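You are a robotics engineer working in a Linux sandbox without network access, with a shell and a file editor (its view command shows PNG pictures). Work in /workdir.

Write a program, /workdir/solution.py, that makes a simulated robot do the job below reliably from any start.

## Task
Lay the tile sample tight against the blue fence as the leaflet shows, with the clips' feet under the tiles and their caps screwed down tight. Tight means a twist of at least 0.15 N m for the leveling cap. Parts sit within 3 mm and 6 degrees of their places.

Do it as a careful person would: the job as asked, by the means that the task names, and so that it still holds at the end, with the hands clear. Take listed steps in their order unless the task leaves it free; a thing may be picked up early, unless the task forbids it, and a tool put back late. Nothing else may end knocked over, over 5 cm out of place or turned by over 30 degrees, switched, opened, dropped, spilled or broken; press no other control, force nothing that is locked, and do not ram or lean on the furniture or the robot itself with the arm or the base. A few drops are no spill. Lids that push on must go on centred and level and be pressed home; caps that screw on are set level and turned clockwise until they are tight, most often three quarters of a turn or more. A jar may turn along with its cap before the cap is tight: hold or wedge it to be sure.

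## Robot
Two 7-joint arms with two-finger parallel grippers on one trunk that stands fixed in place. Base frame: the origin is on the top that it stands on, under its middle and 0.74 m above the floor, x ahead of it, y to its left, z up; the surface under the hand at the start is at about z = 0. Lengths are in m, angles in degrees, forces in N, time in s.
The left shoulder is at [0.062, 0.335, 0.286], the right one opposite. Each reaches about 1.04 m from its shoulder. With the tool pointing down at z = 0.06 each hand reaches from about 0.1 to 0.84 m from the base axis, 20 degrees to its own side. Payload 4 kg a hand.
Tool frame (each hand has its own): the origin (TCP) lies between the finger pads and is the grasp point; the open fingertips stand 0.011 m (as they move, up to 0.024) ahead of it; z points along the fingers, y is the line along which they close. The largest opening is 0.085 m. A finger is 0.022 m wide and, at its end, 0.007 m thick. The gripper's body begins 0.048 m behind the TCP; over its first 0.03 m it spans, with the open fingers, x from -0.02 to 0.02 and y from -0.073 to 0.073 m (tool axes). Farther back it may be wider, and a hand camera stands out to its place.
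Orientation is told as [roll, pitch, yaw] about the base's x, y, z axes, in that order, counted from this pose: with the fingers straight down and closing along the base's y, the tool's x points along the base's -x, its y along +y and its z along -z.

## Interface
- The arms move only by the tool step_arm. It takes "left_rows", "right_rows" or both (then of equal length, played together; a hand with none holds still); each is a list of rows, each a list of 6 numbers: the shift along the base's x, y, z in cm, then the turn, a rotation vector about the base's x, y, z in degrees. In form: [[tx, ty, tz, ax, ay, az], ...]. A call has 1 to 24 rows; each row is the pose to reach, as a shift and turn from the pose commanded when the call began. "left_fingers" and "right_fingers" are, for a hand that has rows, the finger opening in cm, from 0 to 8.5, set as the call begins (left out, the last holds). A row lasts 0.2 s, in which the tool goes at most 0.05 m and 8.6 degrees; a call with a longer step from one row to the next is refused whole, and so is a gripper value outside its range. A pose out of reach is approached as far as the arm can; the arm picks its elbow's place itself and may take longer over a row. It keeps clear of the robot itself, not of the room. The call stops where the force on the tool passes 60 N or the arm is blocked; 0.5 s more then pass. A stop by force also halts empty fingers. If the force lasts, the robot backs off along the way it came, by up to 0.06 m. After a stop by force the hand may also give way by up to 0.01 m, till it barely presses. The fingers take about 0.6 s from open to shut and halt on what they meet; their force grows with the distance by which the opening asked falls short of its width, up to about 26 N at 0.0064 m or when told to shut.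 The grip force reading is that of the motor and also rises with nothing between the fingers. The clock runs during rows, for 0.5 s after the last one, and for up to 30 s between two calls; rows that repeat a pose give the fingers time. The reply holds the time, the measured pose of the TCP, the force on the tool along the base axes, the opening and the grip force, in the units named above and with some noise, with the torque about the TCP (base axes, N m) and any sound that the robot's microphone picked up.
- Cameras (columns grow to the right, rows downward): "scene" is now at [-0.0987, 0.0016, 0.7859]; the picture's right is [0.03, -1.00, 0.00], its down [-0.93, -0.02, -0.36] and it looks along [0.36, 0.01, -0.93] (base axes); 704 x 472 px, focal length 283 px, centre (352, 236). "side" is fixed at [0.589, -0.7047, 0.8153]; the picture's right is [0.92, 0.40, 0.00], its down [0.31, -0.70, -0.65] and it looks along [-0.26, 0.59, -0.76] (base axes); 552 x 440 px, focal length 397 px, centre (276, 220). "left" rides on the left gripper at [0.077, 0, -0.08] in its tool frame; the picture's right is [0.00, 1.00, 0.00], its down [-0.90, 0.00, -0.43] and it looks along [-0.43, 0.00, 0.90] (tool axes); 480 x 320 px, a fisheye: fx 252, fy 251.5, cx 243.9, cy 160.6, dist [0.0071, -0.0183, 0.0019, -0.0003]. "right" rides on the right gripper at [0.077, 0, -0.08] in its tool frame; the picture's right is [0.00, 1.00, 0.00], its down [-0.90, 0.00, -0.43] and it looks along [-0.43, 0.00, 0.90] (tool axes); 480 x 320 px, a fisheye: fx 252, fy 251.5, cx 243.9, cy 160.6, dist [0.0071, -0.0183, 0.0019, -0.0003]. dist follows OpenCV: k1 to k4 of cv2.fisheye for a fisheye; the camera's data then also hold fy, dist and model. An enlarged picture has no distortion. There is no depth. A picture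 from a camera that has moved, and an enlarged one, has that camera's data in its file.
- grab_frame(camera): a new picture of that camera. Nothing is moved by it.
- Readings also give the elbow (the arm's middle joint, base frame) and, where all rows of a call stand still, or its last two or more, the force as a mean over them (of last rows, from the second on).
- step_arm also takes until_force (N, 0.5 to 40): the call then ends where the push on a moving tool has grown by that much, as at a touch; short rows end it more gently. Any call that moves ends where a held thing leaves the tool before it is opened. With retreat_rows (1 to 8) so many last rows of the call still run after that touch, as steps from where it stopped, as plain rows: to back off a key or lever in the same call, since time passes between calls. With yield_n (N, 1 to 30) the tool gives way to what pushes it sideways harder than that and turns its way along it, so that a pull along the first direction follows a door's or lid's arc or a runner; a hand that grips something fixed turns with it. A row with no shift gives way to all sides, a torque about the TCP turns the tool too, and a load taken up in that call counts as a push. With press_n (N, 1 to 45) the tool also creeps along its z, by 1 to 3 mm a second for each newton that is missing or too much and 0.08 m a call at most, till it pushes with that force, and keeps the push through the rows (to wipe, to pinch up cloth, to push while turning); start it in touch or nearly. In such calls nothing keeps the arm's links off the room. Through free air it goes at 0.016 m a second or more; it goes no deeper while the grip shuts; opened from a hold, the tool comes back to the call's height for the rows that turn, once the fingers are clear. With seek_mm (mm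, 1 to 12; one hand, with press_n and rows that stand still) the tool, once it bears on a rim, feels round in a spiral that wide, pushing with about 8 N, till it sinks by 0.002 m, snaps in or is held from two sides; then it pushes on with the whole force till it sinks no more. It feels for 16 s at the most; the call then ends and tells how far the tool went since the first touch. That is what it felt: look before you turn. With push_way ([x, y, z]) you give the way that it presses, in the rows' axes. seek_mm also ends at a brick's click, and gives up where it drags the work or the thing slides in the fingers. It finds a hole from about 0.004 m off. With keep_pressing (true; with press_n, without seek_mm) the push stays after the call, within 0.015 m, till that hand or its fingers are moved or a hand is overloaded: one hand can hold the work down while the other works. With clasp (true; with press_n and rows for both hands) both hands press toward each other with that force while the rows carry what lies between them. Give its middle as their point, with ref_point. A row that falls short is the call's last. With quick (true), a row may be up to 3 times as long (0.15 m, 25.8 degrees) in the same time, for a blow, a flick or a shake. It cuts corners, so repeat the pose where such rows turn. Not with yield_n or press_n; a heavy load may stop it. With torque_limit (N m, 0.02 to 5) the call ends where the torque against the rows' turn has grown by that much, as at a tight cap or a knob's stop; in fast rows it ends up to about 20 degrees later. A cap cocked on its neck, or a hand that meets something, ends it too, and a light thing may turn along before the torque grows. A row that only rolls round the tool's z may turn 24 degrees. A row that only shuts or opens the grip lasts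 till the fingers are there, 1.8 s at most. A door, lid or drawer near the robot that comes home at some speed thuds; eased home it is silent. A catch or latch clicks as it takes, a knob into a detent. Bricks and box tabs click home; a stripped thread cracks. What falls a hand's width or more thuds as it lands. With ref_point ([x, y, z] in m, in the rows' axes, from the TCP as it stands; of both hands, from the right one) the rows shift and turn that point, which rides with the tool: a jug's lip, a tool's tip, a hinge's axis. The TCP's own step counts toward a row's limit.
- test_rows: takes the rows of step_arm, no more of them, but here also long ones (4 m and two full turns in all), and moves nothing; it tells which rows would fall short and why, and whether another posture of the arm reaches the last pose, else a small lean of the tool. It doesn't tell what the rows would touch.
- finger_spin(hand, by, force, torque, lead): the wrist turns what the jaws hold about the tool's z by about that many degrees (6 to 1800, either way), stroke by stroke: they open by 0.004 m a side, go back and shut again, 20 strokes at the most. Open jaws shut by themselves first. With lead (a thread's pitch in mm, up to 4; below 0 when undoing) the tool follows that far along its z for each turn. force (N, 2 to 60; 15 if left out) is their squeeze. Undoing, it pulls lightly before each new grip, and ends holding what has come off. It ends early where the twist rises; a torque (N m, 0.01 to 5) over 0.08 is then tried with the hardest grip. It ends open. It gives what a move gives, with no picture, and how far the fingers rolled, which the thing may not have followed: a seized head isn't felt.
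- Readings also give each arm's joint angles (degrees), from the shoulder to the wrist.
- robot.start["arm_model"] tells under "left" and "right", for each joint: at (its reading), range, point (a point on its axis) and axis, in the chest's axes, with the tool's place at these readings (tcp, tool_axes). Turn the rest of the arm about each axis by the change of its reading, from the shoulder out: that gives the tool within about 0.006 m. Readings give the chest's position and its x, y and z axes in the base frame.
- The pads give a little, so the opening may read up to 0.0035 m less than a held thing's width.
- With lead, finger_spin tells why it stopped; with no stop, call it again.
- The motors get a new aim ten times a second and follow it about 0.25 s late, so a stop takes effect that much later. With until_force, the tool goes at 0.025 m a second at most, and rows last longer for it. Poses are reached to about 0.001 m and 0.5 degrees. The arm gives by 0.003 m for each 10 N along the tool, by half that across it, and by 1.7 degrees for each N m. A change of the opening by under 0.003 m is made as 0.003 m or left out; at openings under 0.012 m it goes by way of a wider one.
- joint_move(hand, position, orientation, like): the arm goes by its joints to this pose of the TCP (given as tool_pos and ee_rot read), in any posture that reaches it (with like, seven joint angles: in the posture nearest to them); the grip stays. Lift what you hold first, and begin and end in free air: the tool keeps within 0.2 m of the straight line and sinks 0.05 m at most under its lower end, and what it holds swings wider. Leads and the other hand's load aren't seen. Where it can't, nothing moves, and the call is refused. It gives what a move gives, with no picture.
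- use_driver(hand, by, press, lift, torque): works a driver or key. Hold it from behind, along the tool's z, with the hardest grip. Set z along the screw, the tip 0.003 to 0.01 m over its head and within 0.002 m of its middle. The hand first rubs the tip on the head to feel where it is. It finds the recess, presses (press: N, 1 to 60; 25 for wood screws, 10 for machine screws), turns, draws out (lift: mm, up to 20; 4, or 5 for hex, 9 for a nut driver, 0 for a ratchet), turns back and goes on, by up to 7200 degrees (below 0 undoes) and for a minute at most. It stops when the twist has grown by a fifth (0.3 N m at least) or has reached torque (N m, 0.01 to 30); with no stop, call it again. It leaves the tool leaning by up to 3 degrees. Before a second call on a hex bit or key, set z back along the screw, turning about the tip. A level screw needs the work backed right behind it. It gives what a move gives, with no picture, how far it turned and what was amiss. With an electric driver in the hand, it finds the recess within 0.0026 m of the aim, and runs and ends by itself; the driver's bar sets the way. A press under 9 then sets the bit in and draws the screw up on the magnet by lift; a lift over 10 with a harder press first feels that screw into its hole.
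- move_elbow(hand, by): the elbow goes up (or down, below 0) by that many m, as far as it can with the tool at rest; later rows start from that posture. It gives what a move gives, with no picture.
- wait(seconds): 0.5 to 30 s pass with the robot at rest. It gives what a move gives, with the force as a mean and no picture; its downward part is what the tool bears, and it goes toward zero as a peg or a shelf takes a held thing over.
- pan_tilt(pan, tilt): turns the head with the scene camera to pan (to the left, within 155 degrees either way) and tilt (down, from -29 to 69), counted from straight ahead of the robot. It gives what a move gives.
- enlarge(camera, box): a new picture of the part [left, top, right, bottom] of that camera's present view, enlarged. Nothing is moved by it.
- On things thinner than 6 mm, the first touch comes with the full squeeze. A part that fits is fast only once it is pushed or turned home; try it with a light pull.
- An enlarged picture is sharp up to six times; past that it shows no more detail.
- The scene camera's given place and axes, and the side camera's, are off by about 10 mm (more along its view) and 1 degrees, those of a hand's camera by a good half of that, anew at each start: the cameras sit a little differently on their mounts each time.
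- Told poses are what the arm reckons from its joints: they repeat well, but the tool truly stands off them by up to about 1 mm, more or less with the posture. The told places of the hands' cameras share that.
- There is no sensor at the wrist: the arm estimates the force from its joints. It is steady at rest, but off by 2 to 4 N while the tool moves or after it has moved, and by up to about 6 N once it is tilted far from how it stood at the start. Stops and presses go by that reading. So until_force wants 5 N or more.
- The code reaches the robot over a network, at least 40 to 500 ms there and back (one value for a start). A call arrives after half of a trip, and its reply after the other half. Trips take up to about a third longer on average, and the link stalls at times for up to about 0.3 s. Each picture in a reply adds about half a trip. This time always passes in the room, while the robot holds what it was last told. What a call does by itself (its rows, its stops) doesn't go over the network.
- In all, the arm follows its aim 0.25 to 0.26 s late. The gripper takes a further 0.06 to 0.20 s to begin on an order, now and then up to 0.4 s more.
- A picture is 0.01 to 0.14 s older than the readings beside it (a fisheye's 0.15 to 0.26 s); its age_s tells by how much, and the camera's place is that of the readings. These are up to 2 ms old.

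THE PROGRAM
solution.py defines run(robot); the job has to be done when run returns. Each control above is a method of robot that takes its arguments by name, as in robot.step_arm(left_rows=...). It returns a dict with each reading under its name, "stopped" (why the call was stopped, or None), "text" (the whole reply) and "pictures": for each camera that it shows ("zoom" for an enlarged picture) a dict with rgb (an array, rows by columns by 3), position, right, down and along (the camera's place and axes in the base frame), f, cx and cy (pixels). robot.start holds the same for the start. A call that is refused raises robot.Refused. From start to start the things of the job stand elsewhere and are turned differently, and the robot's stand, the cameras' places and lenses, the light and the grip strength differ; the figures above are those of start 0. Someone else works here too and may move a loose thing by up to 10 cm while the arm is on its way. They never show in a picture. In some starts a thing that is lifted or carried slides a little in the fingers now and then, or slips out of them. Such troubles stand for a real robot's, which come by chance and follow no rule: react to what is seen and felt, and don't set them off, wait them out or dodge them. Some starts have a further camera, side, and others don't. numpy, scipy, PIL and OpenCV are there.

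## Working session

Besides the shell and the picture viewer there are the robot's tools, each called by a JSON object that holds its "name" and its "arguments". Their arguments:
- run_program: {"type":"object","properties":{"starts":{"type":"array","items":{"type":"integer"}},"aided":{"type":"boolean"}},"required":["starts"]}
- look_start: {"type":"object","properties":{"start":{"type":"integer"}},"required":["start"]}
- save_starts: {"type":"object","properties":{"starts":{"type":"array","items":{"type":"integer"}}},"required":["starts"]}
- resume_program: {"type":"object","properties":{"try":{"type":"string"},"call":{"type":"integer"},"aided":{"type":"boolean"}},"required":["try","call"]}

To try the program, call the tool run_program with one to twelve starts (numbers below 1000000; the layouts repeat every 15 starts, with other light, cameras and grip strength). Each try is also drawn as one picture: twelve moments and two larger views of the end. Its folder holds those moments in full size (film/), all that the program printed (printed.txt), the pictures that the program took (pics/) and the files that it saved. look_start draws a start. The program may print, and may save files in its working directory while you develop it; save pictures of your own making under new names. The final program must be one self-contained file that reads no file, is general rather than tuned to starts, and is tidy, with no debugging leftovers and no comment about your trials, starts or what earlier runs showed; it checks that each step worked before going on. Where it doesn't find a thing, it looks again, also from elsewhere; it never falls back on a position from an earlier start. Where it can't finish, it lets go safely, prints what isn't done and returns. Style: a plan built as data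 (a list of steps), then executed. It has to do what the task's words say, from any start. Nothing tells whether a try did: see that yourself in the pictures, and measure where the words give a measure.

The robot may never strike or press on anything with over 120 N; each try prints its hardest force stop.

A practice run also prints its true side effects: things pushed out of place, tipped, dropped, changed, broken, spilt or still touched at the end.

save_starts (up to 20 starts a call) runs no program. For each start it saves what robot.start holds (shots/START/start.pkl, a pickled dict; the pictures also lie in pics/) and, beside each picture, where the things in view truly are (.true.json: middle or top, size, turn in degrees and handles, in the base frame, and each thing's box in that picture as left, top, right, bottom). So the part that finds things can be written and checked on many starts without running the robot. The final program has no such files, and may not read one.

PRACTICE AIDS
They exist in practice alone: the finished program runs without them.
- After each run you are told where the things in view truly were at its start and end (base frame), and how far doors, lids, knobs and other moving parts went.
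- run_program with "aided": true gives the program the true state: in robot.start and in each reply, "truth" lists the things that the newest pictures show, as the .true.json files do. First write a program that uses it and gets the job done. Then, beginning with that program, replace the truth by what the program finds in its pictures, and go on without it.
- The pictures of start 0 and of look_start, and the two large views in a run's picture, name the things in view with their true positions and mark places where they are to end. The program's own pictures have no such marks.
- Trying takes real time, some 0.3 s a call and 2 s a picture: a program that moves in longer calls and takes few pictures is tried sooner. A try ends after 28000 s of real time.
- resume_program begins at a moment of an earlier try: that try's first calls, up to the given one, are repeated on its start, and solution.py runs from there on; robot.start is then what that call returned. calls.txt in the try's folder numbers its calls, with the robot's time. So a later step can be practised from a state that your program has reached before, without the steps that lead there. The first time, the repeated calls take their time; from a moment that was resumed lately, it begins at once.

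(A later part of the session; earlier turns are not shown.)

```bash
cd /workdir && cat src/70_job.py src/80_run.py dev/wrap.py
```

```text
# -------------------------------------------------------------------------------------- the job

GENTLE, FIRM = 0.0025, 0.007        # how far a push aims past the place of a loose and of a clamped tile
SEATED = 0.001                      # a tile counts as tight against the fence within this
JOINT_PLAY = 0.0003                 # and within this much more for each joint between
TOLERANCE = 0.0025
NEARLY_DOWN = TILE_TOP + 0.003      # caps are run down to here before any is tightened
SNUG, TIGHT, SURELY_TIGHT = 0.10, 0.15, 0.21        # N m, as the arm feels them


class Job(Handler):
    """The steps of the job. Each of them may be tried again after a setback."""

    def survey(self):
        for pan in (0, 25, -25):
            with contextlib.suppress(Setback):
                self.overview(pan)
                break
        else:
            raise Trouble("the board is not to be found")
        for arm in self.arms:
            if arm.board is None:
                self.calibrate(arm)
        self.note_parts(self.overview(pan), apply(self.board, BOARD_MIDDLE), 0.7)

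    # Tiles

    def tiles(self):
        return [place for place in self.laid if place.kind.is_tile]

    def misfit(self, place):
        """How far a laid part's farthest corner is out from its place, along x and along y."""
        ends = corners(place.kind.bounds)[:, :2] * place.kind.is_tile
        pose = self.laid[place]
        straight_on = pose @ turn(z=wrap(heading(pose), 180) - heading(pose))
        ends = np.c_[ends, np.zeros(len(ends))]
        return (apply(straight_on, ends) - apply(place.pose, ends))[:, :2].max(0)

    def lay_tile(self, place):
        if place not in self.laid:
            arm, landing = self.fetch(place)
            self.carry(arm, landing)
            if not self.obstacles(arm).can_descend(landing @ arm.load.grip, arm.gap):
                raise Askew(f"the {place.kind.name} has slid too far in the hand")
            if self.set_down(arm, landing, 0.014) > 0.004:
                raise Setback(f"the {place.kind.name} came to rest on something")
            arm.release(letting_go(place.kind))
            self.laid[place] = inv(arm.board) @ landing
            arm.rise()
        else:
            self.inspect_tiles([place])
        self.seat([place])

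    def push(self, place, axis, overshoot):
        """Pushes a laid tile toward the back fence (axis 0) or the side fence (axis 1)."""
        now, gap = self.laid[place], PUSHING_GAPS[axis]
        edge = now[:3, 3].copy()
        edge[axis] = apply(now, corners(place.kind.bounds))[:, axis].max() + STAND_OFF
        distance = edge[axis] - place.pose[axis, 3] - place.kind.size[axis] / 2
        options = [(drawback, arm, arm.board @ flat(*edge, 90 * axis) @ pose)
                   for arm in self.arms for pose, drawback in pushing_poses(gap)]
        obstacles = functools.cache(lambda arm: self.obstacles(arm, [place]))
        for arm, pose in self.by_ease(options):
            way = -arm.board[:3, axis]
            if all(obstacles(arm).can_descend(shift(*way * d) @ pose, gap) for d in (0, distance)):
                self.shove(arm, pose, gap, way, distance + overshoot, overshoot + 0.003)
                self.laid[place] = placed(turn(z=heading(now) - wrap(heading(now), 180)),
                                          np.where(np.arange(3) == axis, place.pose[:3, 3], now[:3, 3]))
                return
        raise Setback(f"no hand can push the {place.kind.name}")

    def inspect_tiles(self, places):
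        middle = np.mean([self.laid[place][:3, 3] for place in places], axis=0)
        height = 0.10 if len(places) == 1 else 0.15
        for attempt in range(3):
            arm = self.view_point(apply(self.board, middle), height + 0.03 * attempt,
                                  yaws=heading(self.board) + np.array([0, 180]))
            view = arm.picture()
            self.hide_laid(view, arm, [CLIP, CAP])
            places = [place for place in places if not self.measure(place, view, arm)]
            if not places:
                return
        raise Setback(f"the {places[0].kind.name} doesn't show where it was laid")

    def seat(self, places):
        """Pushes tiles into the fence's corner till they lie tight. Their poses must be up to date."""
        for attempt in range(4):
            limit = SEATED + 0.0003 * attempt
            last_row = [tile for tile in self.tiles() if tile.x == max(t.x for t in self.tiles())]
            out = [place for place in places if self.misfit(place)[0] > limit + JOINT_PLAY * ROWS.index(place.x)]
            pushes = [(tile, 0) for tile in last_row if tile in out or any(p not in last_row for p in out)]
            for row in sorted({place.x for place in places if self.misfit(place)[1] > limit}):
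                pushes.append((max((tile for tile in self.tiles() if tile.x == row), key=lambda t: t.y), 1))
            if not pushes:
                return
            clamped = any(place.kind is CAP for place in self.laid)
            for tile, axis in pushes:
                self.push(tile, axis, FIRM + 0.0015 * attempt if clamped else GENTLE)
            self.inspect_tiles(places)
        if any(self.misfit(place).max() > TOLERANCE for place in places):
            raise Setback("the tiles don't come to lie tight against the fence")

    def true_up(self):
        self.inspect_tiles(self.tiles())
        self.seat(self.tiles())

    # Clips

    def set_clip(self, place):
        arm, landing = self.fetch(place)
        self.carry(arm, landing)
        for offset in (0, 0.0009, -0.0009, 0.0018, -0.0018):
            pose = shift(*arm.board[:3, 1] * offset) @ landing
            if self.set_down(arm, pose, 0.007 if offset else 0.016) < (RIB_TOP - BED_TOP) / 2:
                break
            arm.bear([0, 0, 0.004], 0.004)
        else:
            raise Setback("the clip's foot doesn't drop into its channel")
        arm.bear([0, 0, 0.0005])
        grip = inv(pose) @ arm.aim
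        arm.release(letting_go(CLIP))       # so that it stands flat
        self.laid[place] = shift(CLIP_RUN) @ place.pose
        for _ in range(3):
            arm.fingers(0)
            arm.bear(arm.board[:3, 0] * (0.0004 - self.misfit(place)[0]), 0.003, until_force=15)
            arm.fingers(letting_go(CLIP))
            arm.rise()
            self.laid[place] = place.pose
            view = arm.close_view(Part(CLIP, arm.board @ place.pose))
            if not self.measure(place, view, arm, HALF_CLIP, np.diag([0.008, 0.002, 0, 0, 0, 2])):
                raise Trouble("the clip doesn't stand in its channel")
            if self.misfit(place)[0] < 0.002:
                return
            tool = placed(pose, apply(arm.board, self.laid[place][:3, 3])) @ grip
            arm.settle(shift(z=0.032) @ tool)
            arm.lower(0.032)
        raise Trouble("the clip's foot doesn't go under the tile")

    # Caps

    def put_on_cap(self, place):
        if place not in self.laid:
            self.start_cap(place)
        arm, grip = self.reach_cap(place)
        for _ in range(10):
            arm.fingers(0)
            stopped = self.screw(arm, place, STROKE, 22.0, torque_limit=0.35)
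            arm.fingers(letting_go(CAP))
            if stopped or self.laid[place][2, 3] < NEARLY_DOWN:
                return arm.rise()
            self.wind_back(arm, place, grip)
        raise Setback("the cap doesn't go down its stem")

    def start_cap(self, place):
        """Sets a cap level on its stem and gives it a first turn."""
        clip = Place(CLIP, place.x, place.y, BED_TOP)
        arm, landing = self.fetch(place)
        for _ in range(3):
            view = self.carry(arm, landing, aside=0.03)
            if not self.measure(clip, view, arm, STEM, ON_A_LEVEL[:2] / 5):
                raise Setback("the clip's stem doesn't show")
            landing = placed(landing, [*apply(arm.board, self.laid[clip][:3, 3])[:2], THREAD_START])
            arm.glide(raised(landing @ arm.load.grip, CRUISE, arm.gap, arm.load))
            if self.set_down(arm, landing, BED_TOP + CLIP.size[2] + 0.004 - THREAD_START) < 0.005:
                break
            arm.rise()
        else:
            raise Setback("the cap doesn't go over the stem")
        self.laid[place], arm.load = inv(arm.board) @ landing, None
        self.screw(arm, place, STROKE, 22.0)
        arm.fingers(letting_go(CAP))
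        arm.rise()

    def reach_cap(self, place):
        """Brings open fingers round a cap on its stem, wound up for a stroke. Returns the arm and its grip."""
        options = []
        for arm in self.arms:
            poses = [arm.board @ self.laid[place] @ grip_pose(CAP, yaw, 0) for yaw in range(0, 360, 10)]
            options += [(strain, arm, pose) for pose, strain in zip(poses, stroke_strain(arm.side, poses))]
        arm, pose = next((o for o in self.by_ease(options) if self.can_screw(o[0], place, o[1])), (None, None))
        if arm is None:
            raise Trouble("no hand can turn the cap")
        grip = inv(arm.board @ self.laid[place]) @ pose
        self.travel(arm, raised(pose, CRUISE, letting_go(CAP)), letting_go(CAP))
        view = arm.close_view(Part(CAP, arm.board @ self.laid[place]))
        if not self.measure(place, view, arm, CAP, np.diag([0.003, 0.003, 0.0007, 0, 0, 0])[:3]):
            raise Setback("the cap doesn't show on its stem")
        clearance = CAP.size[2] - CAP.collar + 0.005
        arm.settle(shift(z=clearance) @ arm.board @ self.laid[place] @ grip)
        if arm.lower(clearance) > 0.004:
            raise Setback("the fingers came down on the cap")
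        return arm, grip

    def screw(self, arm, place, angle, step, **limit):
        """Turns a gripped cap clockwise, following its thread. True if the limit ends the turn."""
        axis, top = apply(arm.board, self.laid[place][:3, 3]), arm.pose[2, 3]
        sink = (PITCH + 0.001) * angle / 360
        stopped = arm.play(circling(arm.aim, axis, -angle, step, sink), arm.aim, **limit)
        height = max(TILE_TOP, self.laid[place][2, 3] - np.clip(top - arm.pose[2, 3], 0, PITCH * angle / 360))
        self.laid[place] = placed(self.laid[place], [*self.laid[place][:2, 3], height])
        return stopped

    def wind_back(self, arm, place, grip):
        """Turns the open hand back round a cap, to where a stroke begins."""
        home = arm.board @ self.laid[place] @ grip
        turned = (heading(home) - heading(arm.pose)) % 360
        path = circling(home, apply(arm.board, self.laid[place][:3, 3]), -turned)
        arm.follow(path[::-1] + [home])

    def tighten(self, place):
        """Turns a cap till the twist that goes as the fingers open shows it to be tight."""
        self.true_up()
        arm, grip = self.reach_cap(place)
        twists = [0.0] * 3
        for _ in range(50):
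            turned = (heading(arm.board @ self.laid[place] @ grip) - heading(arm.pose) + 10) % 360 - 10
            if turned > STROKE - 30:
                self.wind_back(arm, place, grip)
                turned = 0
            arm.fingers(0)
            if twists[-1] < SNUG and twists[-2] < TIGHT:
                self.screw(arm, place, min(60.0, STROKE - turned), 2.5, torque_limit=TIGHT)
            # A stop by torque lets the hand spring back, so the last turn is always a plain one.
            self.screw(arm, place, 2.0 if twists[-1] > SURELY_TIGHT else 3.0, 1.5)
            held = arm.twist
            arm.fingers(letting_go(CAP))
            twists.append(held - arm.twist)
            # Weak fingers slip round the cap before they reach the full margin.
            slipping = sum(twist > SNUG for twist in twists) > 15 and min(twists[-2:]) > TIGHT
            if min(twists[-2:]) > SURELY_TIGHT or slipping:
                print("twists", np.round(twists[3:], 2).tolist())
                self.laid[place] = placed(self.laid[place], [*self.laid[place][:2, 3], TILE_TOP])
                return arm.rise()
        raise Setback("the cap doesn't get tight")

    def finish(self):
        self.true_up()
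        for arm in self.arms:
            self.park(arm)

    # Setbacks

    def recover(self, place):
        """Leaves both hands empty and off the work."""
        for arm in self.arms:
            if arm.load and arm.gap < arm.load.kind.width - 0.006:
                arm.load = None
            if arm.load:
                arm.rise()
                self.put_aside(arm, place)
            elif not arm.parked:
                arm.aim = arm.pose
                arm.fingers(min(0.085, arm.gap + 0.01))
                arm.rise()


@dataclass
class Step:
    text: str
    action: object
    place: Place = None


ROWS, JOINTS, CHANNELS = (0.025, 0.077, 0.129), (0.051, 0.103), (0.0625, 0.1875)
CAPS = [Place(CAP, x, y, TILE_TOP) for x in JOINTS for y in CHANNELS]
PLAN = [
    Step("look over the table", Job.survey),
    *(Step("lay a green tile against the fence", Job.lay_tile, Place(GREEN, ROWS[0], y, RIB_TOP)) for y in CHANNELS),
    *(Step("slide a clip under the first row", Job.set_clip, Place(CLIP, JOINTS[0], y, BED_TOP)) for y in CHANNELS),
    Step("lay the cream tile", Job.lay_tile, Place(CREAM, ROWS[1], 0.125, RIB_TOP)),
    *(Step("slide a clip under the cream tile", Job.set_clip, Place(CLIP, JOINTS[1], y, BED_TOP)) for y in CHANNELS),
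    *(Step("lay a green tile in the last row", Job.lay_tile, Place(GREEN, ROWS[2], y, RIB_TOP)) for y in CHANNELS),
    *(Step("put on a cap and run it down", Job.put_on_cap, place) for place in CAPS),
    *(Step("screw a cap tight", Job.tighten, place) for place in CAPS),
    Step("check the sample and clear the hands", Job.finish),
]


def carry_out(job, step, tries=5):
    """Does a step, trying again after each setback."""
    for _ in range(tries):
        try:
            return step.action(job, *[step.place] * (step.place is not None))
        except Setback as setback:
            print(f"{step.text}: {setback}")
            job.recover(step.place)
    raise Trouble("it went wrong too often")


def run(robot):
    job = Job(robot)
    for number, step in enumerate(PLAN):
        try:
            carry_out(job, step)
        except (Trouble, Setback, robot.Refused) as trouble:
            print(f"Could not {step.text}: {trouble}.")
            print("Not done: " + "; ".join(left.text for left in PLAN[number:]) + ".")
            return
    print("The sample is laid and its caps are tight.")


# ======================= development wrapper =======================
import pickle, copyreg, traceback, time, io
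RESUME = None
STOP_AT = None
_KN = {'short green floor tile': 'green tile', 'long cream floor tile': 'cream tile', 'leveling clip': 'clip', 'leveling cap': 'cap'}
def _kind(i): return (*KINDS, STEM, HALF_CLIP)[i]
copyreg.pickle(Kind, lambda k: (_kind, ([x is k for x in (*KINDS, STEM, HALF_CLIP)].index(True),)))
class _Log:
    views = []; fits = []; truth = None; f = None; calls = 0; t = 0
def _where():
    return '>'.join(f.name for f in traceback.extract_stack() if f.name not in ('run', 'call', '_where', '<module>', 'carry_out', 'play', '<lambda>', 'main', '_fit', '<genexpr>', '_init') and 'solution' in f.filename)
def _tr(*a):
    _Log.f.write(' '.join(str(x) for x in a) + '\n'); _Log.f.flush()
class Spy:
    def __init__(s, robot): s.robot = robot; s.start = robot.start; s.Refused = robot.Refused
    def __getattr__(s, name):
        def call(**kw):
            try: r = getattr(s.robot, name)(**kw)
            except s.Refused as e:
                _tr('REFUSED', name, _where(), e); raise
            _Log.calls += 1; _Log.t = r.get('time_s', _Log.t)
            if r.get('truth'): _Log.truth = r['truth']
            h = 'left' if 'left_rows' in kw or kw.get('hand') == 'left' else 'right'
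            o = {k: v for k, v in kw.items() if not k.endswith('_rows')}
            if name == 'test_rows':
                if 'every row' not in r['text']: _tr(_Log.calls, name, h, _where(), r['text'][:300].replace('\n', ' '))
            elif h + '_tool_pos' in r and name != 'pan_tilt':
                _tr(_Log.calls, f'{_Log.t:.0f}s', h[0].upper(), _where(), len(kw.get(h + '_rows', [])), o or '', r[h + '_tool_pos'], r[h + '_ee_rot'], 'F', r[h + '_force'], 'Tz', r[h + '_torque'][2], 'g', r[h + '_finger_gap'], 'q', np.round(r[h + '_joint angles']).astype(int).tolist(), r['stopped'] or '', [l for l in r['text'].split('\n') if 'sound' in l.lower() or 'thud' in l or 'click' in l or 'crack' in l] or '')
            else: _tr(_Log.calls, name, _where(), o)
            return r
        return call
_init0 = View.__init__
def _init(self, picture, *a):
    _init0(self, picture, *a); self.call = _Log.calls
    if picture is not getattr(_Log, 'lens', None) and not any(picture is x for x in _Log.lenses):
        _Log.views.append(dict(call=_Log.calls, where=_where(), view=self, truth=_Log.truth, png=cv2.imencode('.png', picture['rgb'])[1]))
View.__init__ = _init
_fit0 = fit
def fit(views, kind, pose, *a, **k):
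    r = _fit0(views, kind, pose, *a, **k); w = _where()
    if 'find_parts' not in w or r.good:
        _Log.fits.append((views[0].call, (*KINDS, STEM, HALF_CLIP).index(kind), pose, r.pose, r.agreement, r.in_sight, a, k))
    if 'find_parts' not in w:
        m = apply(r.pose, kind.middle); e = ''
        T = [t for t in (_Log.truth or []) if _KN.get(t['name']) == kind.name]
        if T:
            t = min(T, key=lambda t: np.linalg.norm(t['centre'] - m)); e = f"err {np.round((m - t['centre']) * 1000, 1).tolist()} yaw {wrap(heading(r.pose) - t['yaw'] - 90, 180):.1f} tilt {lean(r.pose):.1f}/{t['tilt']}"
        _tr('    fit', kind.name, f'agree {r.agreement:.2f} sight {r.in_sight:.2f} moved', np.round((m - apply(pose, kind.middle)) * 1000, 1).tolist(), np.round(turn_vector(r.pose @ inv(pose)), 1).tolist(), e)
    return r
def _flush():
    for e in _Log.views:
        if not isinstance(e['view'], dict):
            v = e['view']; e['view'] = {k: x for k, x in v.__dict__.items() if k not in ('rgb', 'maps', 'clear')}; e['clear'] = cv2.imencode('.png', v.clear.astype(np.uint8))[1]
    pickle.dump((_Log.views, _Log.fits), open('log.pkl', 'wb'))
class _P(pickle.Pickler):
    def persistent_id(s, o):
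        if isinstance(o, Spy): return 'robot'
        if isinstance(o, Kind): return str((*KINDS, STEM, HALF_CLIP).index(o))
        if isinstance(o, type) and o.__name__ in globals() and globals()[o.__name__] is o and o.__module__ == Kind.__module__: return 'class ' + o.__name__
_carry0 = carry_out
def carry_out(job, step, *a, **k):
    n = PLAN_ALL.index(step) if step in PLAN_ALL else -1
    n = next(i for i, s in enumerate(PLAN_ALL) if s is step)
    if n == STOP_AT: raise Trouble('stop')
    with open(f'state_{n}.pkl', 'wb') as f: _P(f).dump((_Log.calls, dict(job.__dict__, laid=[((p.kind, p.x, p.y, p.z), v) for p, v in job.laid.items()])))
    _tr(f'===== step {n} {step.text} call {_Log.calls} t {_Log.t:.0f} real {time.time() - _Log.t0:.0f}')
    try: return _carry0(job, step, *a, **k)
    finally:
        _tr('   laid', [(p.kind.name[:2], np.round(((v - p.pose)[:3, 3]) * 1000, 1).tolist(), round(wrap(heading(v), p.kind.period), 1)) for p, v in job.laid.items()][-(13 if n > 9 else 2):], 'loose', [(p.kind.name[:2], np.round(p.pose[:2, 3], 3).tolist()) for p in job.loose])
        if n == 0: _tr('   boards', [(np.round(a.board[:2, 3], 4).tolist(), round(heading(a.board), 2), np.round(a.mount[:3, 3], 4).tolist(), np.round(turn_vector(a.mount), 2).tolist(), a.table_colour.tolist()) for a in job.arms if a.board is not None])
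_print = print
def print(*a):
    _print(f'[{_Log.calls}]', *a); _tr('PRINT', *a)
PLAN_ALL = PLAN
_run0 = run
_job0 = Job.__init__
def run(robot):
    global PLAN
    _Log.f = open('trace.txt', 'w'); _Log.t0 = time.time(); spy = Spy(robot); _Log.lenses = list(robot.start.get('pictures', {}).values())
    if RESUME:
        class U(pickle.Unpickler):
            def persistent_load(s, i): return spy if i == 'robot' else globals()[i[6:]] if i.startswith('class') else (*KINDS, STEM, HALF_CLIP)[int(i)]
        _Log.calls, d = U(open(f'/workdir/runs/{RESUME[0]}/state_{RESUME[1]}.pkl', 'rb')).load()
        d['laid'] = {Place(*k): v for k, v in d['laid']}; _Log.lenses += [a.lens for a in d['arms']]
        Job.__init__ = lambda job, r: job.__dict__.update(d); PLAN = PLAN_ALL[RESUME[1]:]
    try: _run0(spy)
    except Exception: print(traceback.format_exc())
    finally:
        _flush(); _print('calls', _Log.calls, 'sim', _Log.t, 'real', round(time.time() - _Log.t0))
```

```bash
cd /workdir; cat dev/fake.py dev/show.py dev/tr.py dev/regress.py dev/lib.py dev/sub.py; ls runs
```

```text
from lib import *
import sol,time,traceback
KN={'short green floor tile':GREEN,'long cream floor tile':CREAM,'leveling clip':CLIP,'leveling cap':CAP}
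BOARDS=pickle.load(open('dev/boards.pkl','rb'))
class Fake:
    class Refused(Exception): pass
    def __init__(s,n):
        s.start=pickle.load(open(f'shots/{n}/start.pkl','rb')); s.T={h:tool(s.start,h) for h in SIDES}; s.g={h:.085 for h in SIDES}; s.t=0; s.calls=0; s.width=0; s.jm=0
    def reply(s):
        r={'stopped':None,'text':'every row is in reach'}
        for h in SIDES:
            P=Posture(h,s.T[h]); r[h+'_tool_pos']=s.T[h][:3,3].tolist(); r[h+'_ee_rot']=Rotation.from_matrix((s.T[h]@DOWN)[:3,:3]).as_euler('xyz',degrees=True)
            r[h+'_finger_gap']=s.g[h]; r[h+'_torque']=[0,0,0]; r[h+'_joint angles']=P.joints[0]; r[h+'_elbow']=P.elbows[0]
        s.calls+=1; s.t+=.3
        return r
    def step_arm(s,**k):
        for h in SIDES:
            if h+'_rows' in k:
                rows=np.array(k[h+'_rows']); assert len(rows)<=24
                Ts=[s.T[h]]+[placed(turn(*r[3:])@s.T[h],s.T[h][:3,3]+r[:3]/100) for r in rows]
                for a,b in zip(Ts,Ts[1:]):
                    w=turn_vector(inv(a)@b); dd=np.linalg.norm((a-b)[:3,3])
                    assert dd<=.05 and (np.linalg.norm(w)<=8.6 or (np.linalg.norm(w[:2])<.5 and abs(w[2])<=24 and dd<.002)),(dd,w)
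                if not Posture(h,Ts[1:]).possible.all(): print('   impossible row',[f.name for f in traceback.extract_stack()][2:-2],h,Posture(h,Ts[1:]).joints[~Posture(h,Ts[1:]).possible][0].round())
                s.T[h]=Ts[-1]; s.t+=.2*len(rows)+.5
                if 'press_n' in k and len(rows)>6: s.T[h]=shift(z=-.0016)@s.T[h]
                if h+'_fingers' in k: s.g[h]=k[h+'_fingers']/100 or s.width
        r=s.reply()
        if 'torque_limit' in k: r['stopped']='asked'
        return r
    def test_rows(s,**k): return s.reply()
    def move_elbow(s,**k): return s.reply()
    def joint_move(s,hand,position,orientation,like):
        s.T[hand]=tool({hand+'_tool_pos':position,hand+'_ee_rot':orientation},hand); s.jm+=1; s.t+=14; return s.reply()
class V:
    def __init__(s,arm): s.carrier=arm.pose
    def hide(s,*a,**k): pass
Arm.picture=lambda a,*x:V(a)
sol.fit=lambda views,kind,pose,*a,**k:Fit(pose,1,1)
sol.print=lambda *a:None
class J(Job):
    def survey(s):
        for a in s.arms: s.park(a)
        s.board,s.table,s.leaflet=BOARDS[s.n]
        for a in s.arms:
            for spot,h,roll in CALIBRATION_VIEWS: s.view_point(apply(s.board,spot),h,[a],roll=roll)
            a.board=s.board
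        s.loose=[Part(KN[t['name']],flat(*t['centre'][:2],0,t['yaw']+90)) for t in truth(s.n) if t['name'] in KN]
    def look(s,arm,p,wide=False): return list(s.loose)
    def search(s,k): raise Trouble('no grasp '+k.name)
    def shove(s,arm,pose,gap,way,d):
        if lean(pose)>1 or d>.045 and pose[2,3]<.03: s.notes.append(f'[{arm.side[0]}push{lean(pose):.0f},{d:.3f}]')
        super().shove(arm,pose,gap,way,d)
    def take(s,g):
        s.robot.width=g.part.kind.width
        s.notes.append(f"{g.arm.side[0].upper()}{g.part.kind.name[:2]}{g.grip.tilt or ''}{'' if g.direct else '*'}"); super().take(g)
_routes=sol.routes
def routes2(ob,start,goal,gap,load):
    k=0
    for p in _routes(ob,start,goal,gap,load): k+=1; yield p
    if not k:
        print('  no route',ob.side,polar(ob.side,start).round(2),polar(ob.side,goal).round(2),Posture(ob.side,[start,goal]).joints.round().tolist(),ob.room([start],gap,load,-1),ob.room([goal],gap,load,-1))
        for t in (0,1,-1):
            a=sweep(ob.side,start,goal,t,0,CRUISE,extremes(gap,load)); P=Posture(ob.side,a)
            print(t,P.is_smooth(),P.joints[:,6].round().astype(int)[::2],[round(ob.room([p],gap,load,-1)*1000) for p in a][::2])
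sol.routes=routes2
for n in eval(sys.argv[1]):
    r=Fake(n); j=J(r); j.n=n; j.notes=[]; t0=time.time()
    try:
        for st in PLAN:
            f=getattr(J,st.action.__name__); f(j,*[st.place]*(st.place is not None))
    except Exception as e:
        print('FAIL',st.text,repr(e)); 
        if not isinstance(e,(Trouble,Setback)): traceback.print_exc()
    print(n,len(j.loose),' '.join(j.notes),'| sim',round(r.t),'calls',r.calls,'jm',r.jm,'cpu',round(time.time()-t0),flush=True)
from lib import *
def load(run):
    from runname import runname; run=runname(run)
    V,F=pickle.load(open(run+'/log.pkl','rb')); out={}
    for e in V:
        v=View.__new__(View); v.__dict__.update(e['view']); v.rgb=cv2.imdecode(e['png'],1).astype(np.float32); v.clear=cv2.imdecode(e['clear'],0).astype(np.float32); v.maps={}
        v.where=e['where']; v.truth=e['truth']; v.fits=[f for f in F if f[0]==e['call']]; out[e['call']]=v
    return out
KS=(*KINDS, STEM, HALF_CLIP)
def render(v,k=1,init=True):
    im=big(v,k); m=cv2.resize(v.clear,None,fx=k,fy=k)<.5; im[m]=(im[m]*.6+[40,0,0]).astype(np.uint8)
    for f in v.fits:
        if init: draw(im,v,KS[f[1]],f[2],(255,255,0),k)
        draw(im,v,KS[f[1]],f[3],k=k)
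    return im
if __name__=='__main__':
    V=load(sys.argv[1])
    if len(sys.argv)<3:
        print([(c,v.where.split('>')[-3:-1]) for c,v in V.items()]); sys.exit()
    sel=eval(sys.argv[2]) if sys.argv[2][0] in '[r(' else [c for c,v in V.items() if sys.argv[2] in v.where]
    mont([lab(render(V[c]),c) for c in sel if c in V],'/workdir/v/a.png',int(sys.argv[3]) if len(sys.argv)>3 else 3,int(sys.argv[4]) if len(sys.argv)>4 else None)
import sys,re,glob
from runname import runname; run=runname(sys.argv[1])
a,b=int(sys.argv[2]),int(sys.argv[3]); pat=sys.argv[4] if len(sys.argv)>4 else ''
cur=0
for l in open(run+'/trace.txt'):
    m=re.match(r'(\d+) ',l)
    if m: cur=int(m[1])
    if a<=cur<=b and re.search(pat,l) and 'laid [' not in l and 'enlarge' not in l and 'grab_frame' not in l:
        l=re.sub(r'(\w+>)+(\w+>\w+) ',r'\2 ',l); l=l.replace("'",'').replace(', ',',').replace('right_','').replace('left_','')
        l=l if ' fit ' in l else re.sub(r'\[(-?0\.\d+),(-?0\.\d+),(-?0\.\d+)\] \[',lambda m:'[%.1f,%.1f,%.1f] ['%tuple(1000*float(x) for x in m.groups()),l,count=1)
        if '-q' not in sys.argv: l=re.sub(r' q \[.*?\]','',l)
        print(re.sub(r'stopped in row (\d+) \(\w+ hand\): (.{30}).*',r'STOP\1 \2',l.rstrip())[:190])
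# re-runs the logged fits with the present code
from show import *
import collections
KN={'short green floor tile':GREEN,'long cream floor tile':CREAM,'leveling clip':CLIP,'leveling cap':CAP}
st=collections.defaultdict(list)
for run in sys.argv[2:]:
    for c,v in load(run).items():
        w=v.where.split('>'); w=next((x for x in ('inspect_tiles','take','carry','look','overview','reach_cap','set_clip') if x in w),w[-1])
        for _,k,p0,p1,ag,si,a,kw in v.fits:
            kind=KS[k]
            if sys.argv[1] not in kind.name or not v.truth: continue
            r=fit([v],kind,p0,*a,**kw); m=apply(r.pose,kind.middle)
            T=[t for t in v.truth if t['name'] in KN and KN[t['name']].name==kind.name]
            e=min([np.linalg.norm((t['centre']-m)[:2]) for t in T],default=9)
            ok=e<(.004 if w!='overview' else .008)
            st[w,kind.name,ok].append((r.agreement,r.good))
            if (ok and w not in('look','overview') and r.agreement<min(.7,ag-.1)) or (not ok and r.good and e<.1 and abs(apply(r.pose,kind.middle)[2]-min(T,key=lambda t:np.linalg.norm(t['centre']-m))['centre'][2])<.008): print(run,c,w,kind.name,'ok' if ok else 'FALSE',round(e*1000,1),'was %.2f now %.2f sight %.2f'%(ag,r.agreement,r.in_sight))
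for k in sorted(st): a=np.array(st[k]); print(k,len(a),'good %.2f'%a[:,1].mean(),np.percentile(a[:,0],[0,5,25,50,95]).round(2))
import sys,glob,pickle,json,numpy as np,cv2
sys.path.insert(0,'/workdir/dev')
from mont import mont,lab
from truth import truth
src=''.join(open(f).read() for f in sorted(glob.glob('/workdir/src/[0-8]*.py')))
import os,tempfile; _d=tempfile.mkdtemp(); open(_d+'/sol.py','w').write(src); sys.path.insert(0,_d)
from sol import *
def tool(r,h):
    T=shift(*r[h+'_tool_pos']); T[:3,:3]=Rotation.from_euler('xyz',r[h+'_ee_rot'],degrees=True).as_matrix(); return T@DOWN
def draw(im,view,kind,pose,col=(255,0,255),k=1):
    p,_=outline(view,kind.pieces,pose,.004 if kind.is_tile else .002)
    for q in (view.project(apply(pose,p))+.5)*k-.5: cv2.circle(im,(int(np.clip(q[0],-99,9999)*8),int(np.clip(q[1],-99,9999)*8)),6,col,-1,cv2.LINE_AA,3)
def big(view,k=1): return cv2.resize(view.rgb.astype(np.uint8)[:,:,::-1].copy(),None,fx=k,fy=k,interpolation=cv2.INTER_CUBIC)
def mk(e,m=None):
    h=e['cam']; T=tool(e['r'],h); g=e['r'][h+'_finger_gap']; v=View(e['pic'],T)
    if m: v.correct(m[0]); v.table_colour=m[2]
    v.hide([apply(T,corners(b)) for b in hand_boxes(g)[:BOXES_IN_SIGHT]])
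    return v
def sub(p,*pairs):
    p='/workdir/'+p
    s=open(p).read()
    for a,b in pairs:
        assert s.count(a)==1,(p,a,s.count(a))
        s=s.replace(a,b)
    open(p,'w').write(s)
def between(p,a,b,new):
    p='/workdir/'+p
    s=open(p).read(); assert s.count(a)==1,(a,s.count(a)); i=s.index(a); j=s.index(b,i) if b else len(s)
    open(p,'w').write(s[:i]+new+s[j:])
002_start0
003_start0
004_start0
005_start0
006_start0
007_start0
008_start0
009_start0
010_start0
011_start0
012_start0
013_start0
014_start0
015_start0
016_start0
017_start0
018_start0
019_start0
020_start0
021_start0
022_start0
023_start0
024_start0
025_start0
026_start1
026_start2
026_start3
026_start4
027_start3
```

View /workdir/start0/pics/000_scene.png

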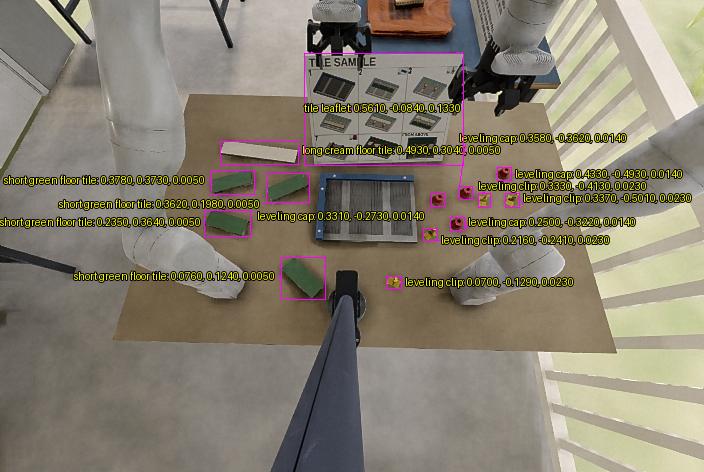

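```bash
cd /workdir && ls runs/026_start4 runs/026_start4/film; cat runs/026_start4/printed.txt | tail; grep "=====" runs/026_start4/trace.txt; cat shots/0/pics/*scene*.true.json | head -c 2500
```

```text
runs/026_start4:
calls.txt
film
film.png
log.pkl
pics
printed.txt
solution.py
state_0.pkl
state_1.pkl
state_10.pkl
state_11.pkl
state_12.pkl
state_13.pkl
state_14.pkl
state_15.pkl
state_16.pkl
state_17.pkl
state_18.pkl
state_2.pkl
state_3.pkl
state_4.pkl
state_5.pkl
state_6.pkl
state_7.pkl
state_8.pkl
state_9.pkl
trace.txt

runs/026_start4/film:
00_0s.png
01_34s.png
02_86s.png
03_132s.png
04_194s.png
05_301s.png
06_420s.png
07_647s.png
08_760s.png
09_896s.png
10_1107s.png
11_1284s.png
[575] twists [0.03, 0.02, 0.02, 0.04, 0.03, 0.03, 0.01, 0.04, 0.0, -0.01, 0.02, 0.02, 0.09, 0.03, 0.03, 0.19, 0.2, 0.09, 0.38, 0.39]
[635] twists [0.02, 0.03, 0.03, 0.03, 0.03, 0.02, 0.02, 0.03, 0.01, 0.29, 0.09, 0.32, 0.25]
[699] twists [0.1, 0.02, 0.02, 0.02, 0.01, 0.04, 0.0, 0.21, 0.2, 0.24, 0.34]
[769] twists [0.11, 0.03, 0.01, 0.03, 0.03, 0.03, 0.03, 0.1, 0.08, 0.2, 0.29, 0.22]
[789] The sample is laid and its caps are tight.
calls 789 sim 1283.6 real 1762
===== step 0 look over the table call 0 t 0 real 0
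===== step 1 lay a green tile against the fence call 58 t 88 real 86
===== step 2 lay a green tile against the fence call 89 t 140 real 132
===== step 3 slide a clip under the first row call 121 t 188 real 171
===== step 4 slide a clip under the first row call 144 t 223 real 205
===== step 5 lay the cream tile call 167 t 250 real 235
===== step 6 slide a clip under the cream tile call 200 t 301 real 281
===== step 7 slide a clip under the cream tile call 220 t 327 real 307
===== step 8 lay a green tile in the last row call 244 t 365 real 342
===== step 9 lay a green tile in the last row call 274 t 408 real 378
===== step 10 put on a cap and run it down call 307 t 461 real 427
===== step 11 put on a cap and run it down call 346 t 541 real 515
===== step 12 put on a cap and run it down call 387 t 618 real 609
===== step 13 put on a cap and run it down call 429 t 700 real 699
===== step 14 screw a cap tight call 473 t 788 real 807
===== step 15 screw a cap tight call 576 t 964 real 1107
===== step 16 screw a cap tight call 636 t 1055 real 1304
===== step 17 screw a cap tight call 700 t 1155 real 1524
===== step 18 check the sample and clear the hands call 770 t 1257 real 1729
{"time_s": 0.0, "things": [{"name": "short green floor tile", "centre": [0.076, 0.124, 0.005], "size": [0.125, 0.05, 0.01], "yaw": -131.0, "tilt": 0, "foot_top_z": [0.0, 0.01], "box": [281, 257, 325, 299]}, {"name": "short green floor tile", "centre": [0.235, 0.364, 0.005], "size": [0.125, 0.05, 0.01], "yaw": -106.0, "tilt": 0, "foot_top_z": [0.0, 0.01], "box": [204, 210, 250, 236]}, {"name": "short green floor tile", "centre": [0.362, 0.198, 0.005], "size": [0.125, 0.05, 0.01], "yaw": -61.0, "tilt": 0, "foot_top_z": [0.0, 0.01], "box": [266, 173, 309, 202]}, {"name": "short green floor tile", "centre":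 [0.378, 0.373, 0.005], "size": [0.125, 0.05, 0.01], "yaw": -70.0, "tilt": 0, "foot_top_z": [0.0, 0.01], "box": [211, 170, 254, 194]}, {"name": "long cream floor tile", "centre": [0.493, 0.304, 0.005], "size": [0.25, 0.05, 0.01], "yaw": -97.0, "tilt": 0, "foot_top_z": [0.0, 0.01], "box": [220, 141, 298, 164]}, {"name": "leveling clip", "centre": [0.07, -0.129, 0.023], "size": [0.022, 0.036, 0.046], "yaw": 156.0, "tilt": 0, "foot_top_z": [0.0, 0.046], "box": [386, 276, 401, 288]}, {"name": "leveling clip", "centre": [0.216, -0.241, 0.023], "size": [0.022, 0.036, 0.046], "yaw": -148.0, "tilt": 0, "foot_top_z": [0.0, 0.046], "box": [423, 228, 437, 240]}, {"name": "leveling clip", "centre": [0.333, -0.413, 0.023], "size": [0.022, 0.036, 0.046], "yaw": -95.0, "tilt": 0, "foot_top_z": [0.0, 0.046], "box": [478, 193, 490, 207]}, {"name": "leveling clip", "centre": [0.337, -0.501, 0.023], "size": [0.022, 0.036, 0.046], "yaw": -113.0, "tilt": 0, "foot_top_z": [0.0, 0.046], "box": [505, 193, 519, 207]}, {"name": "leveling cap", "centre": [0.331, -0.273, 0.014], "size": [0.036, 0.034, 0.028], "yaw": -64.0, "tilt": 0, "foot_top_z": [0.0, 0.028], "box": [431, 193, 444, 206]}, {"name": "leveling cap", "centre": [0.25, -0.322, 0.014], "size": [0.036, 0.034, 0.028], "yaw": 96.0, "tilt": 0, "foot_top_z": [0.0, 0.028], "box": [450, 217, 464, 230]}, {"name": "leveling cap", "centre": [0.358, -0.362, 0.014], "size": [0.036, 0.034, 0.028], "yaw": -165.0, "tilt": 0, "foot_top_z": [0.0, 0.028], "box": [459, 186, 472, 199]}, {"name": "leveling cap", "centre": [0.433, -0.493, 0.014], "size": [0.036, 0.034, 0.028], "yaw": 101.0, "tilt": 0, "foot_top_z": [0.0, 0.028], "box": [497, 167, 511, 180]}, {"name": "tile leaflet", "centre": [0.561, -0.084, 0.133], "size": [0.42, 0.193, 0.265], "yaw": -86.0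, "tilt": 0, "foot_top_z": [0.0, 0.265], "box": [304, 53, 463, 165]}]}
```

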